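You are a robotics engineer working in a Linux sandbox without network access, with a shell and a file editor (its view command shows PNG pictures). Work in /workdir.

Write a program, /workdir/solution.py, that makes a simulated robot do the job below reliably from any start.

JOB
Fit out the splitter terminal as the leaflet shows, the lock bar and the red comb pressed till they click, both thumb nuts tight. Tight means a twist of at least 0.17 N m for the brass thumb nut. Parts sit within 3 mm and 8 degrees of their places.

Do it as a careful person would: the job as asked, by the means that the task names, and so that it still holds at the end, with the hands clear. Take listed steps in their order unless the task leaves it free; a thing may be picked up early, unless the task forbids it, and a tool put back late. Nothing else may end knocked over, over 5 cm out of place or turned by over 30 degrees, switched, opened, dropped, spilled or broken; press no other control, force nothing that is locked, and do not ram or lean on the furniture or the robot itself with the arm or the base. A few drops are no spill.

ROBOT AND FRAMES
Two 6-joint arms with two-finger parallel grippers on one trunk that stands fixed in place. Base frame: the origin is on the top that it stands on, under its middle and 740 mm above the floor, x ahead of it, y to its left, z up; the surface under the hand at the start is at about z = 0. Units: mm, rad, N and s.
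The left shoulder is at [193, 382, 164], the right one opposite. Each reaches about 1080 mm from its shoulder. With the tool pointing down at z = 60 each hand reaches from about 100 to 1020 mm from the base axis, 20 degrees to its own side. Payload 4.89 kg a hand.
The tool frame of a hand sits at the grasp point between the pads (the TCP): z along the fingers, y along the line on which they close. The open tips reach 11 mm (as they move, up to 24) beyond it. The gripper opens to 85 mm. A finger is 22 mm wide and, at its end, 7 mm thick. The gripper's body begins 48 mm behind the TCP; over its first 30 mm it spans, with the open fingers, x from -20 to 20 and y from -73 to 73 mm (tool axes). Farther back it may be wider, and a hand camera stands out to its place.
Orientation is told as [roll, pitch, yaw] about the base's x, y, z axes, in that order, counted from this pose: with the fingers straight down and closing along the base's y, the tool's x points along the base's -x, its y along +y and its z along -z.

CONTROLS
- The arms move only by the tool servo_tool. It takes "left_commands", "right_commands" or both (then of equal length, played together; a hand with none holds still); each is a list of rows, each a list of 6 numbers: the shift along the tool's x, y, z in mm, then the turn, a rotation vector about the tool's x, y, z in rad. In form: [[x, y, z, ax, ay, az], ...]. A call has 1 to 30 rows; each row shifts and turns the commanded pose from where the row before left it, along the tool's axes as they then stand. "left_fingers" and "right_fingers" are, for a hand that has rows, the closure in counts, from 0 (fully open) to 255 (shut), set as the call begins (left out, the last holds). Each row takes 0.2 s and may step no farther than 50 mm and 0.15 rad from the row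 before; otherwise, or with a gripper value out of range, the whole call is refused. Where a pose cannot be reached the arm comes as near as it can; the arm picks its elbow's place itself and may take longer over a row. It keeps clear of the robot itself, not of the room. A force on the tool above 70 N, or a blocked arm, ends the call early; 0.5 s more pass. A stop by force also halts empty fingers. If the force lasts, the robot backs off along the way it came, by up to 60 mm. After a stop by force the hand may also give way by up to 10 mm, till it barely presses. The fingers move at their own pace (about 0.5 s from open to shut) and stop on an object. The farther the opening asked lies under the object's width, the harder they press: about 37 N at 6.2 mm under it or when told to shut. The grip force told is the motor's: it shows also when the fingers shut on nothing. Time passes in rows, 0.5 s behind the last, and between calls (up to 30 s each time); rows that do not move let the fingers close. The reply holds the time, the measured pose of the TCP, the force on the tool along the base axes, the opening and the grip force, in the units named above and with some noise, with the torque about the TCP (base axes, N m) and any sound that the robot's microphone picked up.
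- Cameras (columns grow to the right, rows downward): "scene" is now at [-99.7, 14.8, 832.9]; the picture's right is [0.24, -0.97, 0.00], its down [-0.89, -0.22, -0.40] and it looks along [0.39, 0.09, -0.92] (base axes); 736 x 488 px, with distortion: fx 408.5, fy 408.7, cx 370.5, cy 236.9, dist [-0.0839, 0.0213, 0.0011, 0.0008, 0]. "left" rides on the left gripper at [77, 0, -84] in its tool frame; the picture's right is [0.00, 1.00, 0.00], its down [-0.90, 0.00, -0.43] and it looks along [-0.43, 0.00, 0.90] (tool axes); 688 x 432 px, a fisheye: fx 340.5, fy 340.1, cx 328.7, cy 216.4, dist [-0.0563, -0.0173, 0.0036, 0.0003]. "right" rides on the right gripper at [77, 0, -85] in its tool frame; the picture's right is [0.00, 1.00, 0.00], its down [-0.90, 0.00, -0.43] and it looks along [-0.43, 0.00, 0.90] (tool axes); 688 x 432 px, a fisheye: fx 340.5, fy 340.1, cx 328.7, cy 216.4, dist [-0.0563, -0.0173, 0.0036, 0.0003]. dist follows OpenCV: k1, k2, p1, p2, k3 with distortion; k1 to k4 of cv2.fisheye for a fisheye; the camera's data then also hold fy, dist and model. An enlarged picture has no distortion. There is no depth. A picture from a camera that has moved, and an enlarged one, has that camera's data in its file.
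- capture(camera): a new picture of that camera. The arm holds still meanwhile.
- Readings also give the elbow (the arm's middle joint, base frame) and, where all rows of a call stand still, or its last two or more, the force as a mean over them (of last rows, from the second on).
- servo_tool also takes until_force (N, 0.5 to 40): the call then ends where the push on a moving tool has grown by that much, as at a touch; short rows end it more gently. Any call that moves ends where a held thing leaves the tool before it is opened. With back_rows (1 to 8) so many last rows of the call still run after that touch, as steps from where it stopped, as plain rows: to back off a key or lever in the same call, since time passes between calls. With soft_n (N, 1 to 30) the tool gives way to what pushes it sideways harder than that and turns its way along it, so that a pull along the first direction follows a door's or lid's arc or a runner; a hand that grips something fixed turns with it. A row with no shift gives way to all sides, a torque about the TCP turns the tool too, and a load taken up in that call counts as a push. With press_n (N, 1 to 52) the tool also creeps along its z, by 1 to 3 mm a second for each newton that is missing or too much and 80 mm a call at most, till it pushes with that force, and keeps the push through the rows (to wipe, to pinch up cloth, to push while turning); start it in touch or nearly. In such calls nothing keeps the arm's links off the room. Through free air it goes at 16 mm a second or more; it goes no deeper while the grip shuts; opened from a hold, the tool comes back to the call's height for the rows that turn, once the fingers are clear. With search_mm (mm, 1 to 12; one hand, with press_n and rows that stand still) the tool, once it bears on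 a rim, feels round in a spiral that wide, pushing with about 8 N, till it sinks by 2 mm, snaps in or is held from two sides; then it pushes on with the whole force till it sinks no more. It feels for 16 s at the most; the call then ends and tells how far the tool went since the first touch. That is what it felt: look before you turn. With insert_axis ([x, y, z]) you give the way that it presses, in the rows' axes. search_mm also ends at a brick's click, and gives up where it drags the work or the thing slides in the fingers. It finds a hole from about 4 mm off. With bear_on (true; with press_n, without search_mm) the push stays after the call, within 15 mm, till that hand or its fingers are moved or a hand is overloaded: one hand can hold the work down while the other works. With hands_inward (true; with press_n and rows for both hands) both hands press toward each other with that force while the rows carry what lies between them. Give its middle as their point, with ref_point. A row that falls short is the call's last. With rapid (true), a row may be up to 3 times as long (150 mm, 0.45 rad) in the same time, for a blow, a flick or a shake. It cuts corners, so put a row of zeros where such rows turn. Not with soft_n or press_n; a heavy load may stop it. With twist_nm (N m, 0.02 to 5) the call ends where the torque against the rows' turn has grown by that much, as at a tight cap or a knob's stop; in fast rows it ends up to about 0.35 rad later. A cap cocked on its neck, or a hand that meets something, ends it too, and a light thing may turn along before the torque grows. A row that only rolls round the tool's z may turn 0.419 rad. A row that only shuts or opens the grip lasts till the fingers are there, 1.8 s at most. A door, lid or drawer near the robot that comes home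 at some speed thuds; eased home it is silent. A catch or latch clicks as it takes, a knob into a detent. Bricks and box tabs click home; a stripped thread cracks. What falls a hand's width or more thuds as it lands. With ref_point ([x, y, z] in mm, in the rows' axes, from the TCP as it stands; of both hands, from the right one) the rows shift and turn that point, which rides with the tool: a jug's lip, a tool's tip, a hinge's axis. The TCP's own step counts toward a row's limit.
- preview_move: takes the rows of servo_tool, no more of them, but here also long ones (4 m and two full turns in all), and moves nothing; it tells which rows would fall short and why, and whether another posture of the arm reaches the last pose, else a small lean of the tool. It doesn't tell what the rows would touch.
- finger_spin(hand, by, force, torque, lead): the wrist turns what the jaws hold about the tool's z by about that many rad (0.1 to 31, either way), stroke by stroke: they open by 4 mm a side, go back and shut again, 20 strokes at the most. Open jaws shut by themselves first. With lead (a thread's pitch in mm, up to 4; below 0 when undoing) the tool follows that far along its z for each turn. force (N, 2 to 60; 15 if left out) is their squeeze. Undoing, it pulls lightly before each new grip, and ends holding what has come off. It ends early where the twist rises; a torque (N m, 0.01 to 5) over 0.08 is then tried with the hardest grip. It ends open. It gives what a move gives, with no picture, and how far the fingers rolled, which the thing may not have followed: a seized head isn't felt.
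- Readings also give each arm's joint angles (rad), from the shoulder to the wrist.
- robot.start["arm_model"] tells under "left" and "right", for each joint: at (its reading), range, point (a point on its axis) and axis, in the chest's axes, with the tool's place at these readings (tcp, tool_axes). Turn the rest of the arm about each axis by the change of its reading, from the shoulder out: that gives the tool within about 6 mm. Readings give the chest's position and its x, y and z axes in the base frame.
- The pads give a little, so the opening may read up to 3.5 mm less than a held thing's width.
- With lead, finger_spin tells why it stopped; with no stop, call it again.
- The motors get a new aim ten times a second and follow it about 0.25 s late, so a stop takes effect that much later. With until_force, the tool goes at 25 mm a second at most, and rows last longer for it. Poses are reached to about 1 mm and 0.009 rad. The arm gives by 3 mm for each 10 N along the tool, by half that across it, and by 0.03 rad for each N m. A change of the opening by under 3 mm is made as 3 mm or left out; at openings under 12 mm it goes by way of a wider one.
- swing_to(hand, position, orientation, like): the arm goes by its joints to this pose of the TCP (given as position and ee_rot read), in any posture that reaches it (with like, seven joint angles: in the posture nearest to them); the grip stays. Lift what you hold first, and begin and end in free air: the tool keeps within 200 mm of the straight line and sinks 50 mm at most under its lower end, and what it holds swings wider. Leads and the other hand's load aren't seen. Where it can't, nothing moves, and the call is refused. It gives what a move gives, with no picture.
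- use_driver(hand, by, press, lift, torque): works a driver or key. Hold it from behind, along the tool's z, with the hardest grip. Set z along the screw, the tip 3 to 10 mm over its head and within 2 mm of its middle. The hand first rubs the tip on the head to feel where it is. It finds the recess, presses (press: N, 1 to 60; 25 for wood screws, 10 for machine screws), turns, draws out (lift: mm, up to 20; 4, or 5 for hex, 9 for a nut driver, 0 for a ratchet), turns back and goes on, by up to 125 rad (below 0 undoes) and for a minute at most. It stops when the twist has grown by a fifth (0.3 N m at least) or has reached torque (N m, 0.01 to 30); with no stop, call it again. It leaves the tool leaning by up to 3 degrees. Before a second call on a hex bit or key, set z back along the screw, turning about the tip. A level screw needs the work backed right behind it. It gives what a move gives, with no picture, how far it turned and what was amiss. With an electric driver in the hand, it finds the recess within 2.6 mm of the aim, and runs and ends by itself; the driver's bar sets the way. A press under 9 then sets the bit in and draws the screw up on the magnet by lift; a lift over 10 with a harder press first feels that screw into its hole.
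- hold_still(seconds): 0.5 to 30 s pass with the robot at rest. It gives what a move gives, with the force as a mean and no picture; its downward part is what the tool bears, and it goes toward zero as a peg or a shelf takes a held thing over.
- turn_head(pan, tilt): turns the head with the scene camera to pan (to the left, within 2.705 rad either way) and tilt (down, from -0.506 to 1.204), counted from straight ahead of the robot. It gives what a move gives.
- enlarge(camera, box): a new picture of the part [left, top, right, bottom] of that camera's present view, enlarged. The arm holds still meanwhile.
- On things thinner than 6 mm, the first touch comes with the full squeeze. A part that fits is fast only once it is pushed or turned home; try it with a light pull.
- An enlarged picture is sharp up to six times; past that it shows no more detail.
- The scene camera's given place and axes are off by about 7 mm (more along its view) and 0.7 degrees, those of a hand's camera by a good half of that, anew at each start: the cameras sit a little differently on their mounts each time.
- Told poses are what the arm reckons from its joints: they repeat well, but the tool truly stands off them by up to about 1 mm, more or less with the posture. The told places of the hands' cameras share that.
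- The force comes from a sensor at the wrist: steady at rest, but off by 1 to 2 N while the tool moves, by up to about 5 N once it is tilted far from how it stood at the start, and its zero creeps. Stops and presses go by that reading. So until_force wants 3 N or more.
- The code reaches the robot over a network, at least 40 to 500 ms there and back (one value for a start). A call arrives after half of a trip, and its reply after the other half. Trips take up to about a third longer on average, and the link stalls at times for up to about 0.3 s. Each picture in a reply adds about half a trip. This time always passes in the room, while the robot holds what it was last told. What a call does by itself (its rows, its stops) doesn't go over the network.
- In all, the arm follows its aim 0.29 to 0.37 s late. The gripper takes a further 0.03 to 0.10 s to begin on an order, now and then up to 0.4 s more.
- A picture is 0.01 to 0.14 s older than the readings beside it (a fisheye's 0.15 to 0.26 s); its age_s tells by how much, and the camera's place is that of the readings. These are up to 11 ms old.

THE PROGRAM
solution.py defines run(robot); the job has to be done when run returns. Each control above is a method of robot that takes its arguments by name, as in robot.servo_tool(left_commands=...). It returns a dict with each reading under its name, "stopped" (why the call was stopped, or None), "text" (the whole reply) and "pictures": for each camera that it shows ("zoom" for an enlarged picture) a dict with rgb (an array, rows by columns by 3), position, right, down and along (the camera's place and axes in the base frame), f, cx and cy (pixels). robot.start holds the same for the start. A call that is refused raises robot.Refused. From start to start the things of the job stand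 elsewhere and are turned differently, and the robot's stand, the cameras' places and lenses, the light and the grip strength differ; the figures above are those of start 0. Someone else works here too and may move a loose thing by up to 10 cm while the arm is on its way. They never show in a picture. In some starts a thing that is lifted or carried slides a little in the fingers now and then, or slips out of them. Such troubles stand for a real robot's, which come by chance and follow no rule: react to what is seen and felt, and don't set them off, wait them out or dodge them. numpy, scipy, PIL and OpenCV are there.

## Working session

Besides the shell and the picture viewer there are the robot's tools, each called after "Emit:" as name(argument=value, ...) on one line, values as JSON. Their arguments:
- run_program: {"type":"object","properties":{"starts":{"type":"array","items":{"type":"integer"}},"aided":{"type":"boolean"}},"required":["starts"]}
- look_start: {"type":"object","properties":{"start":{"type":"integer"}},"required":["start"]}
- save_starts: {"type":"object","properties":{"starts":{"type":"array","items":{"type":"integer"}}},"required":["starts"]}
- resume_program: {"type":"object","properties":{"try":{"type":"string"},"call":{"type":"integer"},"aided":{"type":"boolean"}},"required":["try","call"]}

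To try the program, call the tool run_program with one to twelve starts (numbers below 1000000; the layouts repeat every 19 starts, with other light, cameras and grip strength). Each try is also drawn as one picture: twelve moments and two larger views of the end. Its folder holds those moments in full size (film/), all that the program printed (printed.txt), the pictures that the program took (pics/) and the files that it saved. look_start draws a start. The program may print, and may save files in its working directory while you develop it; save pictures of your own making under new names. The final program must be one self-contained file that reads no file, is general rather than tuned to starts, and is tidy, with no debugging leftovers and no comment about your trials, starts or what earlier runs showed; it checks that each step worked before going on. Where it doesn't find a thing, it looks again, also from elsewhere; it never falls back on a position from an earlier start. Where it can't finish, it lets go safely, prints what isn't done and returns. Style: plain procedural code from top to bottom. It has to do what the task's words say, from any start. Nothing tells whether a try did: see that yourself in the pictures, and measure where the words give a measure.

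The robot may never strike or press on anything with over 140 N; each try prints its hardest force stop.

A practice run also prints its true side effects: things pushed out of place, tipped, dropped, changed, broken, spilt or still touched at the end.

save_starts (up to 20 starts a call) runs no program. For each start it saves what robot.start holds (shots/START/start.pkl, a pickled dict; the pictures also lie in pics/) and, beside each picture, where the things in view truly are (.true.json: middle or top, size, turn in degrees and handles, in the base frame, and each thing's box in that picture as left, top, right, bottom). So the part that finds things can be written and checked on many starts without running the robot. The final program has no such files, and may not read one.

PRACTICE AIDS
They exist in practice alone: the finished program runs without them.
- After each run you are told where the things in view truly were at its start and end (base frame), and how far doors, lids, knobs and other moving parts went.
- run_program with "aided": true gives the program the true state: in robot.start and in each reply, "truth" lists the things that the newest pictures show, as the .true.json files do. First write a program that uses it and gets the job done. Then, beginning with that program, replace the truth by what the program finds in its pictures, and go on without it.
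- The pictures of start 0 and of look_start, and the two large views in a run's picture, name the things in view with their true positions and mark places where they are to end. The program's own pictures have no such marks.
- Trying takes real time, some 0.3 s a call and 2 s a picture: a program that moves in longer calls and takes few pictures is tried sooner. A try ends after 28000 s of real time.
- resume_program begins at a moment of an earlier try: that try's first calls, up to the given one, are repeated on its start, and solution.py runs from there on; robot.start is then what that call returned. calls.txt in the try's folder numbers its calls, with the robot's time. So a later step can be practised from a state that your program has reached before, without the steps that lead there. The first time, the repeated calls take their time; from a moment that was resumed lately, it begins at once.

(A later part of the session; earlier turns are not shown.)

```bash
cd /workdir; cat src/g_grasp.py src/h_fetch.py
```

```text
# ---------------------------------------------------------------- choosing a grip

HOVER = 64
PITCHES = (0, 0.15, -0.15, 0.3, -0.3, 0.45, -0.45, 0.6, -0.6, 0.75, -0.7, 0.9)     # below 0 the camera is low
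QUARTER_TURNS = [pose(turn=turn) for turn in Rotation.create_group("O").as_rotvec()]
BENCH = block(np.eye(4), -2000, 2000, -2000, 2000, -200, 0)


def hover_over(T):
    """The tool drawn back from that pose, and lifted."""
    return raised(T @ flat(z=-25), HOVER - 25)


def loose_blocks(part):
    """All loose parts but this one, as boxes."""
    others = [(p.pose, KINDS[p.name].size) for p in now.parts if p is not part]
    return [block(T, -x, x, -y, y, 0, z) for T, (x, y, z) in others]


def obstacles(part):
    """The housing, what is fitted in it and all loose parts but this one, as their true shapes."""
    things = [(step.name, now.housing @ step.pose) for step in now.done] + [(p.name, p.pose) for p in now.parts if p is not part]
    return sum([blocks_of(KINDS[name].whole.solids, T) for name, T in things], blocks_of(HOUSING.solids + HOUSING_FLOOR, now.housing))


def as_it_lies(name, T):
    """The part as a box on its lowest side: that side's frame in the part's, and how the box is held."""
    kind = KINDS[name]
    half = kind.size * (1, 1, 0.5)
    turn = max(QUARTER_TURNS, key=lambda Q: (T @ Q)[2, 2] + 1e-4 * np.abs(Q[:3, 0]) @ half)
    if turn[2, 2] > 0.5:
        return np.eye(4), kind
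    x, y, z = half @ np.abs(turn[:3, :3])
    return flat(z=half[2]) @ turn @ flat(z=-z), SimpleNamespace(
        size=(x, y, 2 * z), turns=kind.turns or turn[2, 2] > -0.5, tip=max(2.5, z - 7),
        widths=[width for width in (2 * y, 2 * x) if width < 70], shifts=(0, 0.4 * x, -0.4 * x)[:3 if x > 30 else 1])


def setting_down(name, held, width):
    """How a part that is held so (the tool in its frame) is best let go over a place on the bench: its pose,
    as upright as the hand can lean, and what it costs that it is not upright or has a way to fall."""
    k = np.abs(held[:2, 2]).argmax()
    sideways = round(held[2, 1])            # held by top and underside, it can only be tipped over
    x, _, z = -np.sign(held[k, 2]) * held[k, :3] if sideways else held[2, :3]
    pitch = np.clip(np.arctan2(x, -z), -0.7, 0.95) if not sideways else np.clip(np.arctan2(x, -z), -0.3, 0.3)
    hand = pose(turn=(0.9 * sideways, 0, 0)) @ pose(turn=(0, pitch, 0)) @ DOWN
    T, (x, y, z) = hand @ inv(held), KINDS[name].size
    heights = carry(T, slab(x, y, 0, z))[:, 2]
    fall = max(0, heights.min() + 1 - carry(hand, slab(11, width / 2 + 7, 0, tip_depth(width)))[:, 2].min())
    T[:3, 3] = 0, 0, T[2, 3] - heights.min() + fall
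    k = int(abs(T[2, 0]) > abs(T[2, 1]))
    T = flat(yaw=k * np.pi / 2 - np.arctan2(T[1, k], T[0, k])) @ T
    return T, 40 * np.arccos(np.clip(T[2, 2], -1, 1)) + (np.ptp(heights) - z) / 2 + 5 * fall + 20 * abs(sideways)


def bar_roll(name, held):
    """From which side the lock bar is held (the tool in its frame), in quarter turns from its top."""
    return round(np.arctan2(held[1, 2], -held[2, 2]) / (np.pi / 2)) if name == "lock bar" else 0


def grips(name, T):
    """The ways to hold a part that lies at T. With a plain one it can go straight into its seat."""
    (side, kind), ways = as_it_lies(name, T), []
    choices = [(0,), (0,), (14, 8)] if lies_flat(T) else [(0, 6, 11), (0, 3, 6, 10, 14), (14, 8, 5)]
    spare = 3 if kind.turns != KINDS[name].turns else max(3, kind.size[2] / 2 - 4)      # by which a pad may miss the middle
    for quarter, shift, pitch, back, lift in itertools.product(
            np.arange(0, 4, 1 if kind.turns else 0.25), kind.shifts, PITCHES, *choices[:2]):
        across, lean = int(quarter) % 2 * kind.turns, pose(turn=(0, pitch, 0)) @ DOWN
        tip = np.array([(back - 6 * (abs(pitch) > 0.2)) * (np.sign(pitch) or 1), 0, kind.tip + lift + 11 * np.sin(abs(pitch))])
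        aside, _, beyond = (kind.size[2] / 2 * UP - tip) @ lean[:3, :3]
        if across < len(kind.widths) and abs(aside) < 13 and beyond < spare:
            width = kind.widths[across]
            held = side @ flat(yaw=quarter * np.pi / 2) @ pose(tip - (shift, 0, 0)) @ lean @ flat(z=-tip_depth(width))
            plain = lies_flat(T) and not (across or pitch or shift != kind.shifts[0])
            cost = 20 if bar_roll(name, held) else setting_down(name, held, width)[1]
            cost += 20 * (not plain) + 20 * abs(pitch) + 4 * across
            cost += abs(shift - kind.shifts[0]) / 15 + back / 2 + 2 * lift
            ways += [SimpleNamespace(tool=held, width=width, open=width + extra, plain=plain, cost=cost - extra / 3)
                     for extra in choices[2]]
    if name == "cassette" and T[2, 2] > 0.85:       # also from the inside, by a boss
        ways += [SimpleNamespace(tool=flat(x, 0, 4.5, yaw) @ DOWN @ flat(z=-tip_depth(14)), width=14, open=24, plain=False, cost=60)
                 for x in (54.5, -54.5) for yaw in (0, np.pi)]
    return ways


def touches(name, T):
    """The ways to set the shut fingers on top of a part, to slide it."""
    (side, kind), ways = as_it_lies(name, T), []
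    for yaw, roll, pitch in itertools.product(np.arange(16) * np.pi / 8, np.arange(-3, 4) * 0.2, np.arange(-3, 5) * 0.22):
        lean = flat(yaw=yaw) @ pose(turn=(roll, pitch, 0)) @ DOWN
        corner = np.r_[-np.sign(lean[2, :2].round(3)) * (11, 7), tip_depth(0)]
        ways.append(SimpleNamespace(tool=side @ flat(z=kind.size[2]) @ lean @ pose(-corner), width=0, open=0,
                                    plain=False, cost=(70 if lies_flat(T) else 130) + 10 * np.hypot(2 * roll, pitch)))
    return ways


def hand_gap(poses, way, blocks):
    """The hand's room among the blocks as it comes in and shuts; none if it is too low or too level."""
    gaps = [clearance(poses @ flat(z=-back), hand_balls(width), blocks)
            for back, width in ((0, way.width), (0, way.open), (12, way.open), (25, way.open))]
    return np.where((clearance(poses, hand_balls(way.width), [BENCH]) > 0.5) & (poses[:, 2, 2] < -0.57), np.min(gaps, 0), -99)


def room_around(hand, poses, balls):
    """The arm's room at these poses, straight over them and drawn back from them."""
    return np.min([room_left(hand, at, balls, rest_pose(other(hand)))
                   for at in (poses, raised(poses, HOVER), poses @ flat(z=-25), hover_over(poses))], 0)


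def setbacks(hand, T, width):
    """What it costs that grips (or, without a width, touches) have failed there, and most of all this one."""
    return sum(12 + 30 * (grip.hand == hand and near_pose(goal, T, 30, 0.35))
               for grip, goal in now.failed if apart(goal, T) < 40 and bool(grip.width) == bool(width))


def with_room(part, ways, place, hands=SIDES):
    """The best of the ways that have room with the part at that place, with its hand; or None."""
    best, ways = None, sorted(ways, key=lambda way: way.cost)
    blocks = [b for b in obstacles(part) if block_gap(np.r_[place[:3, 3], 160 + KINDS[part.name].size[0]][None, None], [b]) < 0]
    for batch in (ways[first:first + 240] for first in range(0, len(ways), 240)):
        for opened in {(way.width, way.open) for way in batch}:
            some = [way for way in batch if (way.width, way.open) == opened and (not best or way.cost < best.cost)]
            poses = np.array([place @ way.tool for way in some])
            gaps = hand_gap(poses, some[0], blocks) if some else np.zeros(0)
            free = np.flatnonzero(gaps > (-3 if opened[0] else 1))
            for hand in hands if len(free) else ():
                reach = np.hypot(*(place[:2, 3] - (60, 420 * SIDES[hand])))
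                for k, room in zip(free, room_around(hand, poses[free], hand_balls(opened[1]))):
                    cost = some[k].cost + 12 / max(gaps[k], 1) + 25 * max(1 - gaps[k], 0)
                    cost += 30 / (abs(room) + 3) + reach / 200 + setbacks(hand, poses[k], opened[0])
                    cost += 25 * (hand not in now.fitters)
                    if room > 0 and (not best or cost < best.cost):
                        plain = some[k].plain and hand in now.fitters
                        best = SimpleNamespace(**{**vars(some[k]), "hand": hand, "cost": cost, "plain": plain})
    return best


def ways_for(part):
    return grips(part.name, part.pose) + touches(part.name, part.pose)


def choose_grip(parts):
    """The part and the grip that promise most, or None. If need be, the grip counts on the head being
    turned aside or on the arm coming closer to the robot than usual."""
    options, ways, pan = [], [ways_for(part) for part in parts], now.pan
    for extra, slack, turned in ((0, 0, 0), (60, 0, 1.3), (60, 0, -1.3), (80, 8, 0), (110, 16, 0), (150, 16, 1.3), (150, 16, -1.3)):
        now.slack, now.pan = slack, turned
        for part, some in zip(parts, ways):
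            least = min([option.cost for option in options], default=999)
            grip = with_room(part, [way for way in some if way.cost + extra - 10 < least], part.pose)
            if grip:
                options.append(SimpleNamespace(part=part, grip=grip, slack=slack, pan=turned,
                                               cost=grip.cost + extra - 10 * part.quality))
    now.slack, now.pan = 0, pan
    return min(options, key=lambda option: option.cost, default=None)


def free_places(part, places, hand):
    """Those of the places (part poses) where the part would lie clear and could be gripped plainly."""
    blocks = now.shell + loose_blocks(part) + now.furniture
    places = places[clearance(places, part_balls(part.name), blocks) > (9 if lies_flat(part.pose) else 24)]
    good = np.zeros(len(places), bool)
    for way in [way for way in grips(part.name, np.eye(4)) if way.plain][::2 if KINDS[part.name].turns else 8]:
        poses, balls = places @ way.tool, hand_balls(way.open)
        good |= (clearance(poses, balls, blocks) > 6) & (room_around(hand, poses, balls) > 6 + now.slack)
    return places[good]


def staging_places(part, grip):
    """Poses in which to let go of the part on the bench so that it can be taken plainly, nearest first."""
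    spread = [now.housing @ flat(x, y) for x in range(-250, 131, 12) for y in range(-450, 451, 25)]
    spread = [T for T in spread if all(apart(T, place) > 50 for place in now.spoilt)]
    spread.sort(key=lambda T: apart(T, part.pose) + 0.5 * apart(T, now.housing))
    yaws = [yaw_of(part.pose)] + [yaw_of(now.housing) + k * np.pi / 2 for k in range(4)]
    release, balls = setting_down(part.name, grip.tool, grip.width)[0], hand_balls(grip.open)
    fitter = grip.hand if grip.hand in now.fitters else other(grip.hand)
    for first in range(0, len(spread), 40):
        places = np.array([flat(*T[:2, 3], 0, yaw) for T in spread[first:first + 40] for yaw in yaws])
        places = free_places(part, places, fitter) @ release
        poses = places @ grip.tool
        yield from places[(clearance(poses, balls, now.shell + loose_blocks(part)) > 4)
                          & (room_around(grip.hand, poses, balls) > 4 + now.slack)]


def sliding_places(part, touch):
    """Places to which the part can be slid in a straight line and where it can be gripped, nearest first."""
    blocks, body, ways = obstacles(part) + now.furniture, part_balls(part.name), grips(part.name, part.pose)
    least, hand, shut = min(3, clearance(part.pose[None], body, blocks)[0] - 0.5), touch.hand, hand_balls(0)
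    for distance, turn in itertools.product(range(20, 180, 15), yaw_of(part.pose) + np.arange(24) * np.pi / 12):
        line = np.array([flat(d * np.cos(turn), d * np.sin(turn)) @ part.pose for d in np.linspace(0, distance, 9)])
        poses = line @ touch.tool
        if (room_left(hand, [*poses, raised(poses[-1], HOVER)], shut, rest_pose(other(hand))).min() > 0
                and clearance(line, body, blocks).min() > least and clearance(poses, shut, blocks).min() > 1
                and all(getattr(with_room(part, ways, T), "cost", 999) < touch.cost - 20 for T in line[-3::2])):
            yield line[-1]


def next_place(part, grip):
    """Where that grip or touch is to bring the part before it is taken plainly, or None."""
    return next((staging_places if grip.width else sliding_places)(part, grip), None)

# ---------------------------------------------------------------- taking a part

def lower(hand, goal, force=6, step=3):
    """Go straight to the goal, but stop at a touch. Returns how far over the goal the tool is."""
    straight(hand, goal, step, until_force=force)
    return tool(hand)[2, 3] - goal[2, 3]


def holding():
    """Whether the part that was gripped is still between the fingers."""
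    return now.held is not None and abs(opening(now.held.hand) - now.held.width + 1) < 3.5


def let_go(hand, width, rise=HOVER):
    """Open the fingers and rise. A hand that lies on its side only eases its grip, and draws back first."""
    if abs(tool(hand)[2, 1]) > 0.4:
        servo(hand, STILL, min(width, opening(hand) + 5))
        straight(hand, tool(hand) @ flat(z=-25), 5)
    servo(hand, STILL, width)
    now.held = None
    straight(hand, raised(tool(hand), rise))


def strike_off(part):
    now.parts = [p for p in now.parts if p is not part]
    now.fallen = None


def lose(name, place):
    """A part has been let go of, or has got away, at about that pose: it has to be looked for."""
    now.last_seen[name] = place
    now.leads = [spot for spot in now.leads if apart(spot, place) > 30] + [flat(*place[:2, 3])]


def give_up_on(part):
    """The part is not what or where it seemed to be."""
    strike_off(part)
    now.ghosts.append(part)
    if part.name in missing():
        lose(part.name, part.pose)


def look_closely(part, hand):
    """From over the part: is it there? Its place and those of its neighbours are corrected."""
    reach = max(KINDS[part.name].size[0] + 20, 100)
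    view, area = snap(hand, part.pose, slab(reach, 100, 0, 20)), area_round(part.pose, reach + 30, reach + 30)
    T = settle(part.name, dict(view, screens=view["screens"] + [(SHELL, now.housing)]), part.pose, 8, 0.1)
    quality = confirmed(part.name, view, T)
    seen = note_parts(scan(view, area, now.wanted) + [(quality, part.name, T)] * int(quality > 0.55), 0.7)
    show("look", view, [(KINDS[p.name], p.pose) for p in seen])  # DEV
    log("look", part.name, quality, part.quality)  # DEV
    return any(p is part for p in seen)


def close_reaches(view, T):
    reach = max(3.0, 0.8 * zoom(view, T))
    return reach, reach, 0.6 * reach, 3, 2.5


def fit_load(view, starts, radius, sigma):
    """The held part near one of these poses: how well the picture agrees, and its pose in the tool frame."""
    name, T = now.held.name, tool(now.held.hand)
    model, reaches = KINDS[name].near, close_reaches(view, T)
    sigma = (*sigma, 0.005 * KINDS[name].turns + 1e-4)
    there = fit(model, view, search(model, view, [T @ start for start in starts], radius, 0.5), sigma, reaches)
    if name == "lock bar" and radius[0] > 2:
        there = fit(model, view, along_bar(view, there, 24), sigma, reaches)
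    return agreement(model, view, there, 2), inv(T) @ there


def sight_grip():
    """Measure how the part sits in the fingers while it still stands where it lay."""
    held = now.held
    x, y, z = KINDS[held.name].size
    view = snap(held.hand, tool(held.hand) @ held.pose, slab(x + 45, y + 45, 0, z))
    quality, seen = fit_load(view, [held.pose], (6, 1.5), (2, 0.7, 0.4, 0.003, 0.003))
    log("  grip", six_of(inv(held.pose) @ seen) * np.repeat((1, 1000), 3), quality)  # DEV
    show("grip", view, [(KINDS[held.name].near, tool(held.hand) @ seen)])  # DEV
    if quality > 0.25:
        held.pose = held.gripped = seen


def take(part, grip):
    """Come down on the part, grip it and lift it. Returns whether the hand holds it."""
    hand, goal, flat_part = grip.hand, part.pose @ grip.tool, lies_flat(part.pose)
    if not straight(hand, goal @ flat(z=-25), width=grip.open, pause=1, until_force=12):
        lower(hand, on_grid(hand, goal), 8, 5)
    short = np.linalg.norm((tool(hand) - goal)[:3, 3])
    if short < 2.5:
        straight(hand, on_grid(hand, goal), pause=1)
        asked = max(0, grip.width - (7 if flat_part else 13))
        servo(hand, STILL, asked)
        held = inv(grip.tool @ twist(six_of(inv(goal) @ tool(hand)) * (1, 0, 1, 0, 1, 0)))
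        if grip.plain and not KINDS[part.name].turns:
            held = held @ flat(yaw=yaw_of(grip.tool @ DOWN))
        width = grip.width if flat_part else max(opening(hand) + 1, asked + 7)
        now.held = SimpleNamespace(name=part.name, hand=hand, pose=held, gripped=held, width=width)
        log("take", part.name, hand, grip.plain, "short", short, "width", opening(hand), now.reply[hand + "_grip_force"], force(hand))  # DEV
        if not holding():
            now.ghosts.append(part)
        elif grip.plain:
            sight_grip()
        careful = {} if flat_part else {"until_force": 25}
        if holding() and not straight(hand, raised(tool(hand), HOVER), 16, **careful) and holding():
            now.leads, now.unsearched = [], search_spots()
            return True
    log("take failed", part.name, short, opening(hand), now.reply["stopped"])  # DEV
    if holding():
        lower(hand, goal, 4)
    let_go(hand, grip.open)
    return False


def put_down(place):
    """Carry the held part to that pose on the bench and let go of it as it touches. Without a place or
    a way there, it is lowered where it is. Returns whether all went as planned."""
    held, hand = now.held, now.held.hand
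    there = place is not None and travel(hand, raised(place @ inv(held.gripped), HOVER))
    if holding():
        goal = place @ inv(held.gripped) if there else raised(tool(hand), -(tool(hand) @ held.gripped)[2, 3])
        short = lower(hand, raised(goal, -4), 4) - 4
        now.spoilt += [place] * int(there and short > 5)
        there = there and abs(short) < 2.5
        log("put down", (tool(hand) @ held.pose)[:2, 3], short, there, now.reply["stopped"])  # DEV
    there = there and holding()
    if not (there and lies_flat(place)):
        lose(held.name, tool(hand) @ held.pose)
    let_go(hand, held.width + 14, HOVER if holding() else 10)
    return there


def put_aside():
    """Free the hand: a part that it still holds goes back on the bench. Either way it is looked for anew."""
    held, hand = now.held, now.held.hand
    straight(hand, raised(tool(hand), max(0, HOVER + 4 - (tool(hand) @ held.pose)[2, 3])), 10, until_force=25)
    part = SimpleNamespace(name=held.name, pose=tool(hand) @ held.pose)
    grip = SimpleNamespace(hand=hand, tool=inv(held.gripped), width=held.width, open=held.width + 14)
    put_down(next_place(part, grip) if holding() else None)
    lose(held.name, tool(hand) @ held.pose)


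def hand_over():
    """Pass the lock bar to the other hand, which takes it a quarter turn nearer to its top.
    Returns whether that worked."""
    giver, taker, old = now.held.hand, other(now.held.hand), inv(now.held.pose)
    roll, x = bar_roll("lock bar", old), carry(old, UP * tip_depth(12))[0]
    step, width, balls = np.sign(roll), 12 if roll % 2 else 10, hand_balls(36)
    side = flat(x - np.copysign(115, x), 0, 5) @ pose(turn=((roll - step) * np.pi / 2, 0, 0))
    holds = [side @ flat(0, 0, -3.5, yaw) @ DOWN @ flat(z=-tip_depth(width)) for yaw in (0, np.pi)]
    places = [flat(ahead, aside, 170, k * np.pi / 4) @ pose(turn=((step / 2 - roll) * np.pi / 2, 0, 0))
              for ahead in (300, 360) for aside in (0, -90, 90) for k in range(8)]

    def room(place, new):
        return min(room_left(hand, [place @ mine, place @ mine @ flat(z=-60)], balls, place @ theirs).min()
                   for hand, mine, theirs in ((giver, old, new), (taker, new, old)))

    place, new = max(itertools.product(places, holds), key=lambda option: room(*option))
    log("hand over", roll, room(place, new), place[:3, 3], yaw_of(place))  # DEV
    if room(place, new) < 0 or not (travel(giver, place @ old) and holding()):
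        return False
    if travel(taker, place @ new @ flat(z=-60), 36):
        if not straight(taker, tool(giver) @ now.held.pose @ new, 5, pause=1, until_force=10):
            servo(taker, STILL, 0)
        if abs(opening(taker) - width + 1) < 3.5:
            now.held = SimpleNamespace(name="lock bar", hand=taker, pose=inv(new), gripped=inv(new), width=width)
    log("handed", opening(taker), force(taker), force(giver))  # DEV
    free = other(now.held.hand)
    servo(free, STILL, 36)
    straight(free, tool(free) @ flat(z=-60), 10)
    return rest(free) and free == giver and holding()


def slide(part, touch, place):
    """Set the shut fingers on the part and slide it to that place. Returns whether they met it."""
    hand, goal = touch.hand, part.pose @ touch.tool
    straight(hand, goal @ flat(z=-25), width=0, pause=1, until_force=12)
    straight(hand, raised(goal, 8), pause=1, until_force=12)
    touched = abs(lower(hand, raised(goal, -5), 4, 2) - 5) < 3.5
    if touched:
        straight(hand, raised(tool(hand), -2))
        log("slide", tool(hand)[2, 3] - goal[2, 3], force(hand), part.pose[:2, 3], place[:2, 3])  # DEV
        straight(hand, place @ inv(part.pose) @ tool(hand), 5, until_force=15)
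        part.pose = flat(*(tool(hand) - goal)[:2, 3]) @ part.pose
        log("slid", force(hand), now.reply["stopped"])  # DEV
    straight(hand, raised(tool(hand), HOVER))
    return touched


def come_over(part, grip):
    """Bring the hand over the part and look at it from there. Returns the grip as corrected, or None."""
    hand, before = grip.hand, part.pose
    if not (rest(other(hand)) and travel(hand, hover_over(before @ grip.tool), grip.open)):
        log("no way", part.name, now.reply["stopped"])  # DEV
        return None
    servo(hand, STILL)
    if part is now.fallen:
        return grip
    if not look_closely(part, hand):
        log("not there", part.name, before[:2, 3])  # DEV
        give_up_on(part)
        return None
    ways = [way for way in ways_for(part) if way.plain >= grip.plain and bool(way.width) == bool(grip.width)
            and near_pose(tool(hand), hover_over(part.pose @ way.tool), 12, 0.2)]
    return with_room(part, ways, part.pose, [hand])


def fetch(part, grip):
    """One go at a part: take it, or else move it to where it can be taken plainly. Returns False at a hitch."""
    before, roll = part.pose, abs(bar_roll(part.name, grip.tool)) if grip.width else 0
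    if not (grip.plain or roll) and next_place(part, grip) is None:
        log("no place", part.name)  # DEV
        return False
    grip = come_over(part, grip)
    if grip is None:
        log("moved", part.name, before[:2, 3], part.pose[:2, 3])  # DEV
        return apart(before, part.pose) > 3
    place = None if grip.plain or roll else next_place(part, grip)
    if place is None and not (grip.plain or roll):
        return False
    strike_off(part)
    worked = take(part, grip) if grip.width else slide(part, grip, place)
    if not worked or not (grip.width or lies_flat(part.pose)):
        lose(part.name, part.pose)
    elif not grip.width:
        now.parts.append(part)
    elif roll:
        worked = all(hand_over() for _ in range(roll))
        put_aside()
    elif not grip.plain and put_down(place) and lies_flat(place):
        now.parts.append(SimpleNamespace(name=part.name, pose=flattened(place), quality=1))
    return worked


def pick_up(parts):
    """One go at the handiest of these parts. Returns whether it is now in a hand, gripped plainly."""
    choice = choose_grip(parts)
    if choice is None:
        log("no grip", [p.pose[:3, 3] for p in parts])  # DEV
        for part in parts:
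            give_up_on(part)
        return False
    goal = choice.part.pose @ choice.grip.tool
    if not choice.grip.plain or choice.pan or choice.slack: log("choice", choice.grip.hand, choice.grip.width, choice.grip.open, choice.cost, "lean", np.arccos(-goal[2, 2]), choice.pan, choice.slack)  # DEV
    now.slack = choice.slack
    if not (turn_head(choice.pan) and fetch(choice.part, choice.grip)):
        now.failed.append((choice.grip, goal))
    return now.held is not None
```

```bash
cd /workdir; cat src/i_seat.py; cat dbg.py
```

```text
# ---------------------------------------------------------------- seating a part

def seat(name, x, y, z, entry):
    """A part's place in the housing, and how far over it the part meets its guides."""
    return SimpleNamespace(name=name, pose=flat(x, y, z, np.pi / 2), entry=entry)


STEPS = ([seat("green adapter", -83, y, 14.1, 10.4) for y in (105, 63, 21, -21)]
         + [seat("blue adapter", -83, y, 14.1, 10.4) for y in (-63, -105)]
         + [seat("lock bar", -83, 0, 24, 9.3)]
         + [seat("grommet", 63.5, y, 14.3, 16.7) for y in (45, -45)]
         + [seat("drum", 0, y, 4.2, 12.6) for y in (105, -105)]
         + [seat("splitter", 0, 0, 4.2, 6.6)]
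         + [seat("spacer", 0, y, 4.2, 49.7) for y in (58, -58)]
         + [seat("cassette", 0, 0, 22.2, 31.7), seat("comb", 0, 0, 24.2, 4.7), seat("cover", 0, 0, 33.2, 20.7)]
         + [seat("thumb nut", 0, y, 35.7, 18.2) for y in (58, -58)])
# How far over its seat a part may rest before it is pressed or screwed home.
PROUD = {"lock bar": 2.1, "comb": 2.6, "thumb nut": 10}
CLICKS = ("lock bar", "comb")
TORQUE = 0.25


def sight_load(view):
    """The held part's pose in the tool frame, or None: as it was gripped, or slid down, or along."""
    gripped, notch = now.held.gripped, 1 / max(25, KINDS[now.held.name].size[0])
    slid = [gripped @ pose((0, 0, z), (0, k * notch, 0)) for z in np.arange(-9, 3.1, 0.75) for k in (0, -1, 1, -2, 2, -4, 4)]
    guesses = [(0, fit_load(view, [gripped], (0, 0), (0.5, 0.5, 0.3, 0.003, 0.003))),
               (0.05, fit_load(view, slid[::7], (0, 1), (0.3, 0.5, 1.5, 0.003, 0.005))),
               (0.12, fit_load(view, [gripped], (8, 1.5), (2, 0.7, 0.4, 0.003, 0.003))),
               (0.16, fit_load(view, slid, (2, 1), (1, 0.5, 1.5, 0.003, 0.02)))]
    _, (quality, seen) = max(guesses, key=lambda g: g[1][0] - g[0] - 0.06 * max(0, (inv(gripped) @ g[1][1])[2, 3]))
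    log("  load", six_of(inv(gripped) @ seen) * np.repeat((1, 1000), 3), quality, *[(six_of(inv(gripped) @ g[1])[[0, 2, 4]] * (1, 1, 1000)).round(1).tolist() + [round(float(g[0]), 2)] for _, g in guesses])  # DEV
    return seen if quality > 0.3 else None


def sight_seat(view, step):
    """The step's seat as this picture has it. Parts in the housing and in the hand hide some of it."""
    H = now.housing
    screens = [(KINDS[done.name], H @ done.pose) for done in now.done if done.name != "cover"]
    load = [(KINDS[now.held.name], tool(now.held.hand) @ now.held.pose)] if now.held else []
    centre = H @ flat(*step.pose[:3, 3])
    x = adjust(HOUSING, [dict(view, screens=view["screens"] + screens + load)],
               lambda v, x: inv(v["eye"]) @ centre @ twist(x) @ inv(centre) @ H,
               (1, 1, 0.7, 0.002, 0.002, 0.004), 1.5 * np.array(close_reaches(view, centre)) - (0, 0, 0, 1.5, 1.25))
    place = centre @ twist(x) @ inv(centre) @ H @ step.pose
    log("  seat", x * np.repeat((1, 1000), 3))  # DEV
    if step.name == "comb":
        tray = fit(KINDS["cassette"], dict(view, screens=view["screens"] + load), place @ flat(z=-2),
                   (1, 1, 0.3, 0.002, 0.002, 0.01), close_reaches(view, place))
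        place = tray @ flat(z=2)
    return place


def view_of_seat(hand, step):
    x, y, _ = KINDS[step.name].size + 45
    return snap(hand, now.housing @ step.pose, slab(x, y, 0, step.entry + 20))


def in_seat(step, off):
    """Whether a part that is so far off its seat (a pose in the seat's frame) counts as sitting in it."""
    turn = abs(np.sin(yaw_of(off))) * KINDS[step.name].turns
    return np.linalg.norm(off[:3, 3]) < 2.5 and off[2, 2] > np.cos(0.08) and turn < 0.08


def sits_right(hand, step):
    """Whether a picture from over the seat shows the part in it."""
    kind, view = KINDS[step.name], view_of_seat(hand, step)
    place = sight_seat(view, step)
    view = dict(view, screens=view["screens"] + [(HOUSING, place @ inv(step.pose))])
    there = fit(kind.near, view, search(kind.near, view, [place], 1.5, 0.5),
                (1, 1, 1, 0.01, 0.01, 0.01 * kind.turns + 1e-4), close_reaches(view, place))
    show("seated", view, [(kind.near, there)])  # DEV
    log("  seated", six_of(inv(place) @ there) * np.repeat((1, 1000), 3), agreement(kind.near, view, there, 2))  # DEV
    least = 0.35 if step.name == "cover" else 0.5       # the cover is clear, and its edges are faint
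    return agreement(kind.near, view, there, 2) > least and in_seat(step, inv(place) @ there)


def press_home(hand, step):
    """Press the part down with the shut fingers, harder each time, till it clicks. A part that stands
    too high is not forced; one that lies low and doesn't click is upside down. Returns whether it clicked."""
    place, height = now.housing @ step.pose, KINDS[step.name].size[2] + tip_depth(0)
    turn = np.pi * round(yaw_of(inv(place) @ tool(hand) @ DOWN) / np.pi)
    for x in (0, 110, -110) if step.name == "lock bar" else (0, 0):
        goal = place @ flat(x, 0, height, turn) @ DOWN
        straight(hand, raised(goal, 18), width=0, pause=2, until_force=12)
        short = lower(hand, raised(goal, -5), 5) - 5
        log("touch", x, short)  # DEV
        low = now.reply["stopped"] and short < PROUD[step.name]
        for depth in (7, 5, 4, 3) if low else ():       # the arm gives by 3 mm for each 10 N
            stopped = servo(hand, [[0, 0, 1, 0, 0, 0]] * depth + STILL * 2)
            log("press", tool(hand)[2, 3] - goal[2, 3], force(hand), now.heard)  # DEV
            if stopped or now.heard:
                break
        servo(hand, [[0, 0, -6, 0, 0, 0]] * 4)
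        straight(hand, raised(goal, 18))
        if now.heard or not low:
            break
    straight(hand, raised(goal, HOVER - 20))
    servo(hand, STILL, 2 * KINDS[step.name].size[1] + 14)
    if not now.heard:
        lose(step.name, turned_over(step.name, place) if low else place)
    return now.heard


def screw_down(hand):
    """Run the nut down its stud till the twist reaches TORQUE, twice over. Returns whether it did."""
    tight, start = 0, tool(hand)
    for _ in range(7):
        stopped = call("finger_spin", hand=hand, by=31, force=15, torque=TORQUE, lead=1.0)["stopped"]
        log("spin", tool(hand)[:3, 3] - start[:3, 3], stopped, now.reply["fingers rolled"], now.reply["strokes"])  # DEV
        tight = tight + 1 if stopped and "torque asked" in stopped else 0
        if tight == 2:
            return start[2, 3] - tool(hand)[2, 3] > 3
    return False


def ways_round(hand, step, held, width):
    """The half turns with which the hand, holding the part so (the tool in its frame), has room at the seat."""
    return [flip for flip in (np.eye(4), flat(yaw=np.pi))
            if room_around(hand, (now.housing @ step.pose @ flip @ held)[None], hand_balls(width)) > 0]


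def fitters_for(step):
    """The hands that can bring the step's part to its seat."""
    way = next(way for way in grips(step.name, np.eye(4)) if way.plain)
    return [hand for hand in SIDES if ways_round(hand, step, way.tool, way.width)]


def lead_in(step):
    """Bring the held part to its seat and lower it into its guides. Returns the tool's goal, or None."""
    held, hand = now.held, now.held.hand
    flips = ways_round(hand, step, inv(held.pose), held.width)
    if not flips:
        return None
    flip = min(flips, key=lambda F: abs((step.pose @ F @ inv(held.pose) @ flat(80))[1, 3]))
    goal = now.housing @ step.pose @ flip @ inv(held.pose)
    if not travel(hand, raised(goal, HOVER + 4 - step.pose[2, 3])):
        return None
    for attempt in range(4):
        if straight(hand, raised(goal, step.entry + 6), 10, pause=2) or not holding():
            return None
        view = view_of_seat(hand, step)
        seen = sight_load(view)
        show("load", view, [(KINDS[step.name].near, tool(hand) @ (held.pose if seen is None else seen))])  # DEV
        if seen is None:
            return None
        held.pose = seen
        goal = sight_seat(view, step) @ flip @ inv(held.pose)
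        straight(hand, on_grid(hand, raised(goal, step.entry + 3), held.pose[:3, 3]), pause=2)
        miss = six_of(inv(raised(goal @ held.pose, step.entry + 3)) @ tool(hand) @ held.pose) * np.repeat((1, 1000), 3)  # DEV
        lower(hand, raised(tool(hand), -round(step.entry + 6)), 10 + 3 * attempt, 2)
        short = tool(hand)[2, 3] - goal[2, 3]
        log("insert", step.name, "miss", miss[[0, 1, 5]], "short", short, force(hand), now.reply["stopped"])  # DEV
        if attempt and PROUD.get(step.name, 2.5) <= short < step.entry + 3 and holding():
            servo(hand, STILL * 3, press_n=12, search_mm=3)
            short = tool(hand)[2, 3] - goal[2, 3]
            log("search", short, (tool(hand) - goal)[:2, 3], now.reply["stopped"])  # DEV
        if short < PROUD.get(step.name, 2.5) and holding():
            return goal
    return None


def put_in(step):
    """Seat the held part, make it fast and check it. Returns whether that worked."""
    hand, width = now.held.hand, now.held.width
    if lead_in(step) is None:
        log("LEAD-IN FAILED", now.reply["stopped"], opening(hand))  # DEV
        if holding() and other(hand) in fitters_for(step):
            now.fitters = [other(hand)]
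        put_aside()
        return False
    fast = step.name != "thumb nut" or screw_down(hand)
    let_go(hand, width + (4 if step.name == "comb" else 8), HOVER + 10 - step.pose[2, 3])
    if step.name in CLICKS and not press_home(hand, step):
        return False
    if fast and (step.name == "thumb nut" or sits_right(hand, step)):
        return True
    log("NOT SEATED", fast)  # DEV
    lose(step.name, now.housing @ step.pose)
    return False


def finish_in_seat(step):
    """A part has been found in its seat: press it home if it needs that. Returns whether it is done."""
    if step.name not in CLICKS:
        return step.name != "thumb nut"
    for hand, turn in itertools.product(SIDES, (0, np.pi)):
        goal = now.housing @ step.pose @ flat(0, 0, KINDS[step.name].size[2] + tip_depth(0), turn) @ DOWN
        if (room_around(hand, goal[None], hand_balls(0)) > 0 and rest(other(hand))
                and travel(hand, raised(goal, HOVER - 20), 0)):
            return press_home(hand, step)
    return False


def fit_part(step):
    """Fetch the step's part and seat it, again and again if it gets away. Returns whether that worked."""
    now.heard, now.slack, now.failed, now.leads, trusting = False, 0, [], [], True
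    now.unsearched, now.fitters = search_spots(), fitters_for(step)
    for _ in range(40):
        parts = locate(step.name)
        if not parts:
            break
        if trusting and in_seat(step, inv(now.housing @ step.pose) @ parts[0].pose):
            strike_off(parts[0])
            trusting = finish_in_seat(step)
            log("in seat", trusting)  # DEV
            if trusting:
                return True
        elif pick_up(parts):
            now.heard, trusting = False, True
            if put_in(step):
                return True
    return False


def start_up(robot):
    now.robot, now.reply, now.held, now.parts, now.done, now.heard = robot, robot.start, None, [], [], False
    now.ghosts, now.spoilt, now.last_seen, now.fallen = [], [], {}, None
    now.pan, now.slack, now.furniture, now.low_ground = robot.start["head pan, tilt"][0], 0, [], []
    now.wanted = [step.name for step in STEPS]
    now.mount = {camera: np.eye(4) for camera in ("left", "right", "scene")}
    now.on_tool = {hand: inv(tool(hand)) @ told_pose(robot.start["pictures"][hand]) for hand in SIDES}
    now.wide = {camera: as_view(robot.start["pictures"][camera], camera) for camera in now.mount}


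def fit_out():
    """Take the leaflet's steps in their order, as far as they go."""
    survey()
    log([(p.name[:7], round(p.quality * 100)) for p in now.parts]); checkpoint()  # DEV
    for step in STEPS:
        if not fit_part(step):
            return
        now.done.append(step)
        now.wanted.remove(step.name)
        checkpoint()  # DEV


def run(robot):
    start_up(robot)
    try:
        if set_up():
            fit_out()
        else:
            print("The terminal's housing was not found.")
    except robot.Refused as refusal:
        print("The robot refused a call:", refusal)
    if now.held:
        put_aside()
    for hand in SIDES:
        rest(hand)
    print("Not done: " + ", ".join(now.wanted) if now.wanted else "The terminal is fitted out.")

import pickle,os
np.set_printoptions(precision=2,suppress=True,linewidth=190)
DBG=SimpleNamespace(n=0,calls=0,lines=[])
def fmt(a): return '%.2f'%a if isinstance(a,float) else ' '.join(str(a).split()).replace('[ ','[').replace(": the force on the tool changed by as much as was asked; the commanded pose now lies on the row's line, as far along as the tool got",'')
def log(*a):
    with open('log.txt','a') as f: f.write('%d %.0f '%(DBG.calls,now.reply['time_s'])+' '.join(map(fmt,a))+"\n")
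def force(hand): return np.array(now.reply[hand+'_force'])
def keep(v,tag): pickle.dump({k:x for k,x in v.items() if not isinstance(k,tuple)},open(tag+'.pkl','wb'))
def show(tag,view,items):
    DBG.n+=1;im=(255*(view['rgb'][...,::-1]/255.)**.6).astype(np.uint8).copy()
    for model,T in items:
        o=edge_matches(model,view,T,5,5)
        if o:
            for (u,v),d,w in zip(o.uv-o.off[:,None]*o.normal,o.off,o.weight): cv2.circle(im,(int(u*16),int(v*16)),14,(0,255,0) if abs(d)<2 and w>.1 else (0,0,255),-1,cv2.LINE_AA,4)
    cv2.imwrite('d%03d_%s.jpg'%(DBG.calls,tag),im);keep(dict(view,items=[T for m,T in items],tools={h:tool(h) for h in SIDES}),'d%03d_%s'%(DBG.calls,tag))
_call=call
def call(control,**arguments):
    DBG.calls+=1;r=_call(control,**arguments)
    if 'heard' in r['text'] or 'sound' in r['text']: log('  TEXT',[l for l in r['text'].split('\n') if 'heard' in l or 'sound' in l])
    if r['stopped'] and 'as much as was asked' not in r['text'] and control!='finger_spin': log('  STOP',[l for l in r['text'].split('\n') if l.startswith('stopped')])
    with open('texts.txt','a') as f: f.write('#%d %s %s\n%s\n'%(DBG.calls,control,{k:(v if 'commands' not in k else (len(v),np.sum(v,0))) for k,v in arguments.items()},r['text']))
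    return r
def checkpoint():
    pickle.dump({k:v for k,v in vars(now).items() if k not in('robot',)},open('cp%03d.pk'%DBG.calls,'wb'));log('CHECKPOINT')
def restore(robot,path):
    vars(now).update(pickle.load(open(path,'rb')));now.robot=robot;now.reply={**now.reply,**robot.start};DBG.calls=int(path[-6:-3])
```

```bash
cd /workdir; cp -r src tools/src_038; cat tools/ed.py; grep -n '.\{121,\}' src/*.py | grep -v 'DEV$'; cat tools/order.py
```

```text
def sub(f,a,b):
    f='/workdir/src/'+f if '/' not in f else f
    s=open(f).read(); assert s.count(a)==1,(f,s.count(a),a); open(f,'w').write(s.replace(a,b))
def redef(f,name,new):
    import re
    f='/workdir/src/'+f if '/' not in f else f
    s=open(f).read(); m=re.search(r'^def %s\(.*?(?=^\n\n\S|\Z)'%name,s,re.S|re.M); assert m,name
    open(f,'w').write(s[:m.start()]+new.strip('\n')+'\n'+s[m.end():])
src/b_models.py:102:ADAPTER = part_kind([slab(12.7, 13.5, 0, 9.2), box(12.7, 17.2, -1.2, 1.2, 0, 9.2), box(-17.2, -12.7, -1.2, 1.2, 0, 9.2)],
src/b_models.py:125:        whole=shape([slab(20, 12, 0, 7.5)], [[(-20, y, 7.5), (20, y, 7.5)] for y in np.linspace(-11.5, 11.5, 7)[1:-1]])),
src/c_vision.py:89:        seen[seen] = ~behind(hull, eye, points[seen], np.where(owner[seen] < 0, -0.05, 0.02)[:, None]) | (owner[seen] == k)
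src/e0_fallen.py:33:    return dict({**view, "new edges": edges}, fresh=fresh.astype(np.float32), screens=view["screens"] + screens, parts=things[1:],
src/e0_fallen.py:51:    return SimpleNamespace(points=points[keep], pieces=pieces[keep], sides=sides.astype(np.float32), shows=shows[:, keep],
src/e0_fallen.py:62:        (x, y, z), (dx, dy, dz) = ((turn.reshape(-1, 3) @ v.T.astype(np.float32)).reshape(len(poses), 3, -1).swapaxes(0, 1)
src/e0_fallen.py:84:    return (gain - 0.4 * total) / dots.length + COLOUR_WORTH * colour, gain / (total + 0.1 * dots.length), colour / len(views)
src/e_arm.py:184:    return np.array(list(itertools.product(np.linspace(-x, x, int(x / 7) + 2), np.linspace(-y, y, int(y / 10) + 2), (4, z), [4])))
src/f_look.py:117:        if quality < 0.28 or any(covers(p.name, p.pose, T[:3, 3], 8) or covers(name, T, p.pose[:3, 3], 8) for p in seen):
src/g_grasp.py:23:    things = [(step.name, now.housing @ step.pose) for step in now.done] + [(p.name, p.pose) for p in now.parts if p is not part]
src/g_grasp.py:24:    return sum([blocks_of(KINDS[name].whole.solids, T) for name, T in things], blocks_of(HOUSING.solids + HOUSING_FLOOR, now.housing))
src/g_grasp.py:66:    spare = 3 if kind.turns != KINDS[name].turns else max(3, kind.size[2] / 2 - 4)      # by which a pad may miss the middle
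src/g_grasp.py:70:        tip = np.array([(back - 6 * (abs(pitch) > 0.2)) * (np.sign(pitch) or 1), 0, kind.tip + lift + 11 * np.sin(abs(pitch))])
src/g_grasp.py:82:        ways += [SimpleNamespace(tool=flat(x, 0, 4.5, yaw) @ DOWN @ flat(z=-tip_depth(14)), width=14, open=24, plain=False, cost=60)
src/g_grasp.py:90:    for yaw, roll, pitch in itertools.product(np.arange(16) * np.pi / 8, np.arange(-3, 4) * 0.2, np.arange(-3, 5) * 0.22):
src/g_grasp.py:102:    return np.where((clearance(poses, hand_balls(way.width), [BENCH]) > 0.5) & (poses[:, 2, 2] < -0.57), np.min(gaps, 0), -99)
src/g_grasp.py:120:    blocks = [b for b in obstacles(part) if block_gap(np.r_[place[:3, 3], 160 + KINDS[part.name].size[0]][None, None], [b]) < 0]
src/g_grasp.py:147:    for extra, slack, turned in ((0, 0, 0), (60, 0, 1.3), (60, 0, -1.3), (80, 8, 0), (110, 16, 0), (150, 16, 1.3), (150, 16, -1.3)):
src/i_seat.py:27:    slid = [gripped @ pose((0, 0, z), (0, k * notch, 0)) for z in np.arange(-9, 3.1, 0.75) for k in (0, -1, 1, -2, 2, -4, 4)]
import ast,sys,builtins
s=open(sys.argv[1]).read();t=ast.parse(s);at={}
for n in t.body:
    if isinstance(n,ast.FunctionDef): 
        assert n.name not in at,n.name
        at[n.name]=n.lineno
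    elif isinstance(n,ast.Assign):
        for x in ast.walk(n.targets[0]):
            if isinstance(x,ast.Name): at.setdefault(x.id,n.lineno)
    elif isinstance(n,(ast.Import,ast.ImportFrom)):
        for a in n.names: at[(a.asname or a.name)]=n.lineno
used=set()
for n in t.body:
    local={x.id for x in ast.walk(n) if isinstance(x,ast.Name) and isinstance(x.ctx,ast.Store)}|{x.arg for x in ast.walk(n) if isinstance(x,ast.arg)}|{x.name for x in ast.walk(n) if isinstance(x,(ast.FunctionDef,ast.ExceptHandler)) and x is not n}
    loads={x.id for x in ast.walk(n) if isinstance(x,ast.Name) and isinstance(x.ctx,ast.Load)}
    if isinstance(n,ast.FunctionDef):
        un=[v for v in local-loads if v!='_']
        if un: print('unused local',n.name,un)
        sh=[v for v in local if v in at]
        if sh: print('shadow',n.name,sh)
    names=loads-local if isinstance(n,ast.FunctionDef) else loads
    used|=names
    late=[v for v in names if at.get(v,0)>n.end_lineno];unk=[v for v in names-local if v not in at and not hasattr(builtins,v)]
    if late: print('late',getattr(n,'name',n.lineno),late)
    if unk: print('UNKNOWN',getattr(n,'name',n.lineno),unk)
print('unused',[k for k in at if k not in used]);L=s.split('\n');print(len(L),'lines; over 120:',sum(len(l)>120 for l in L),'max',max(map(len,L)))
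```

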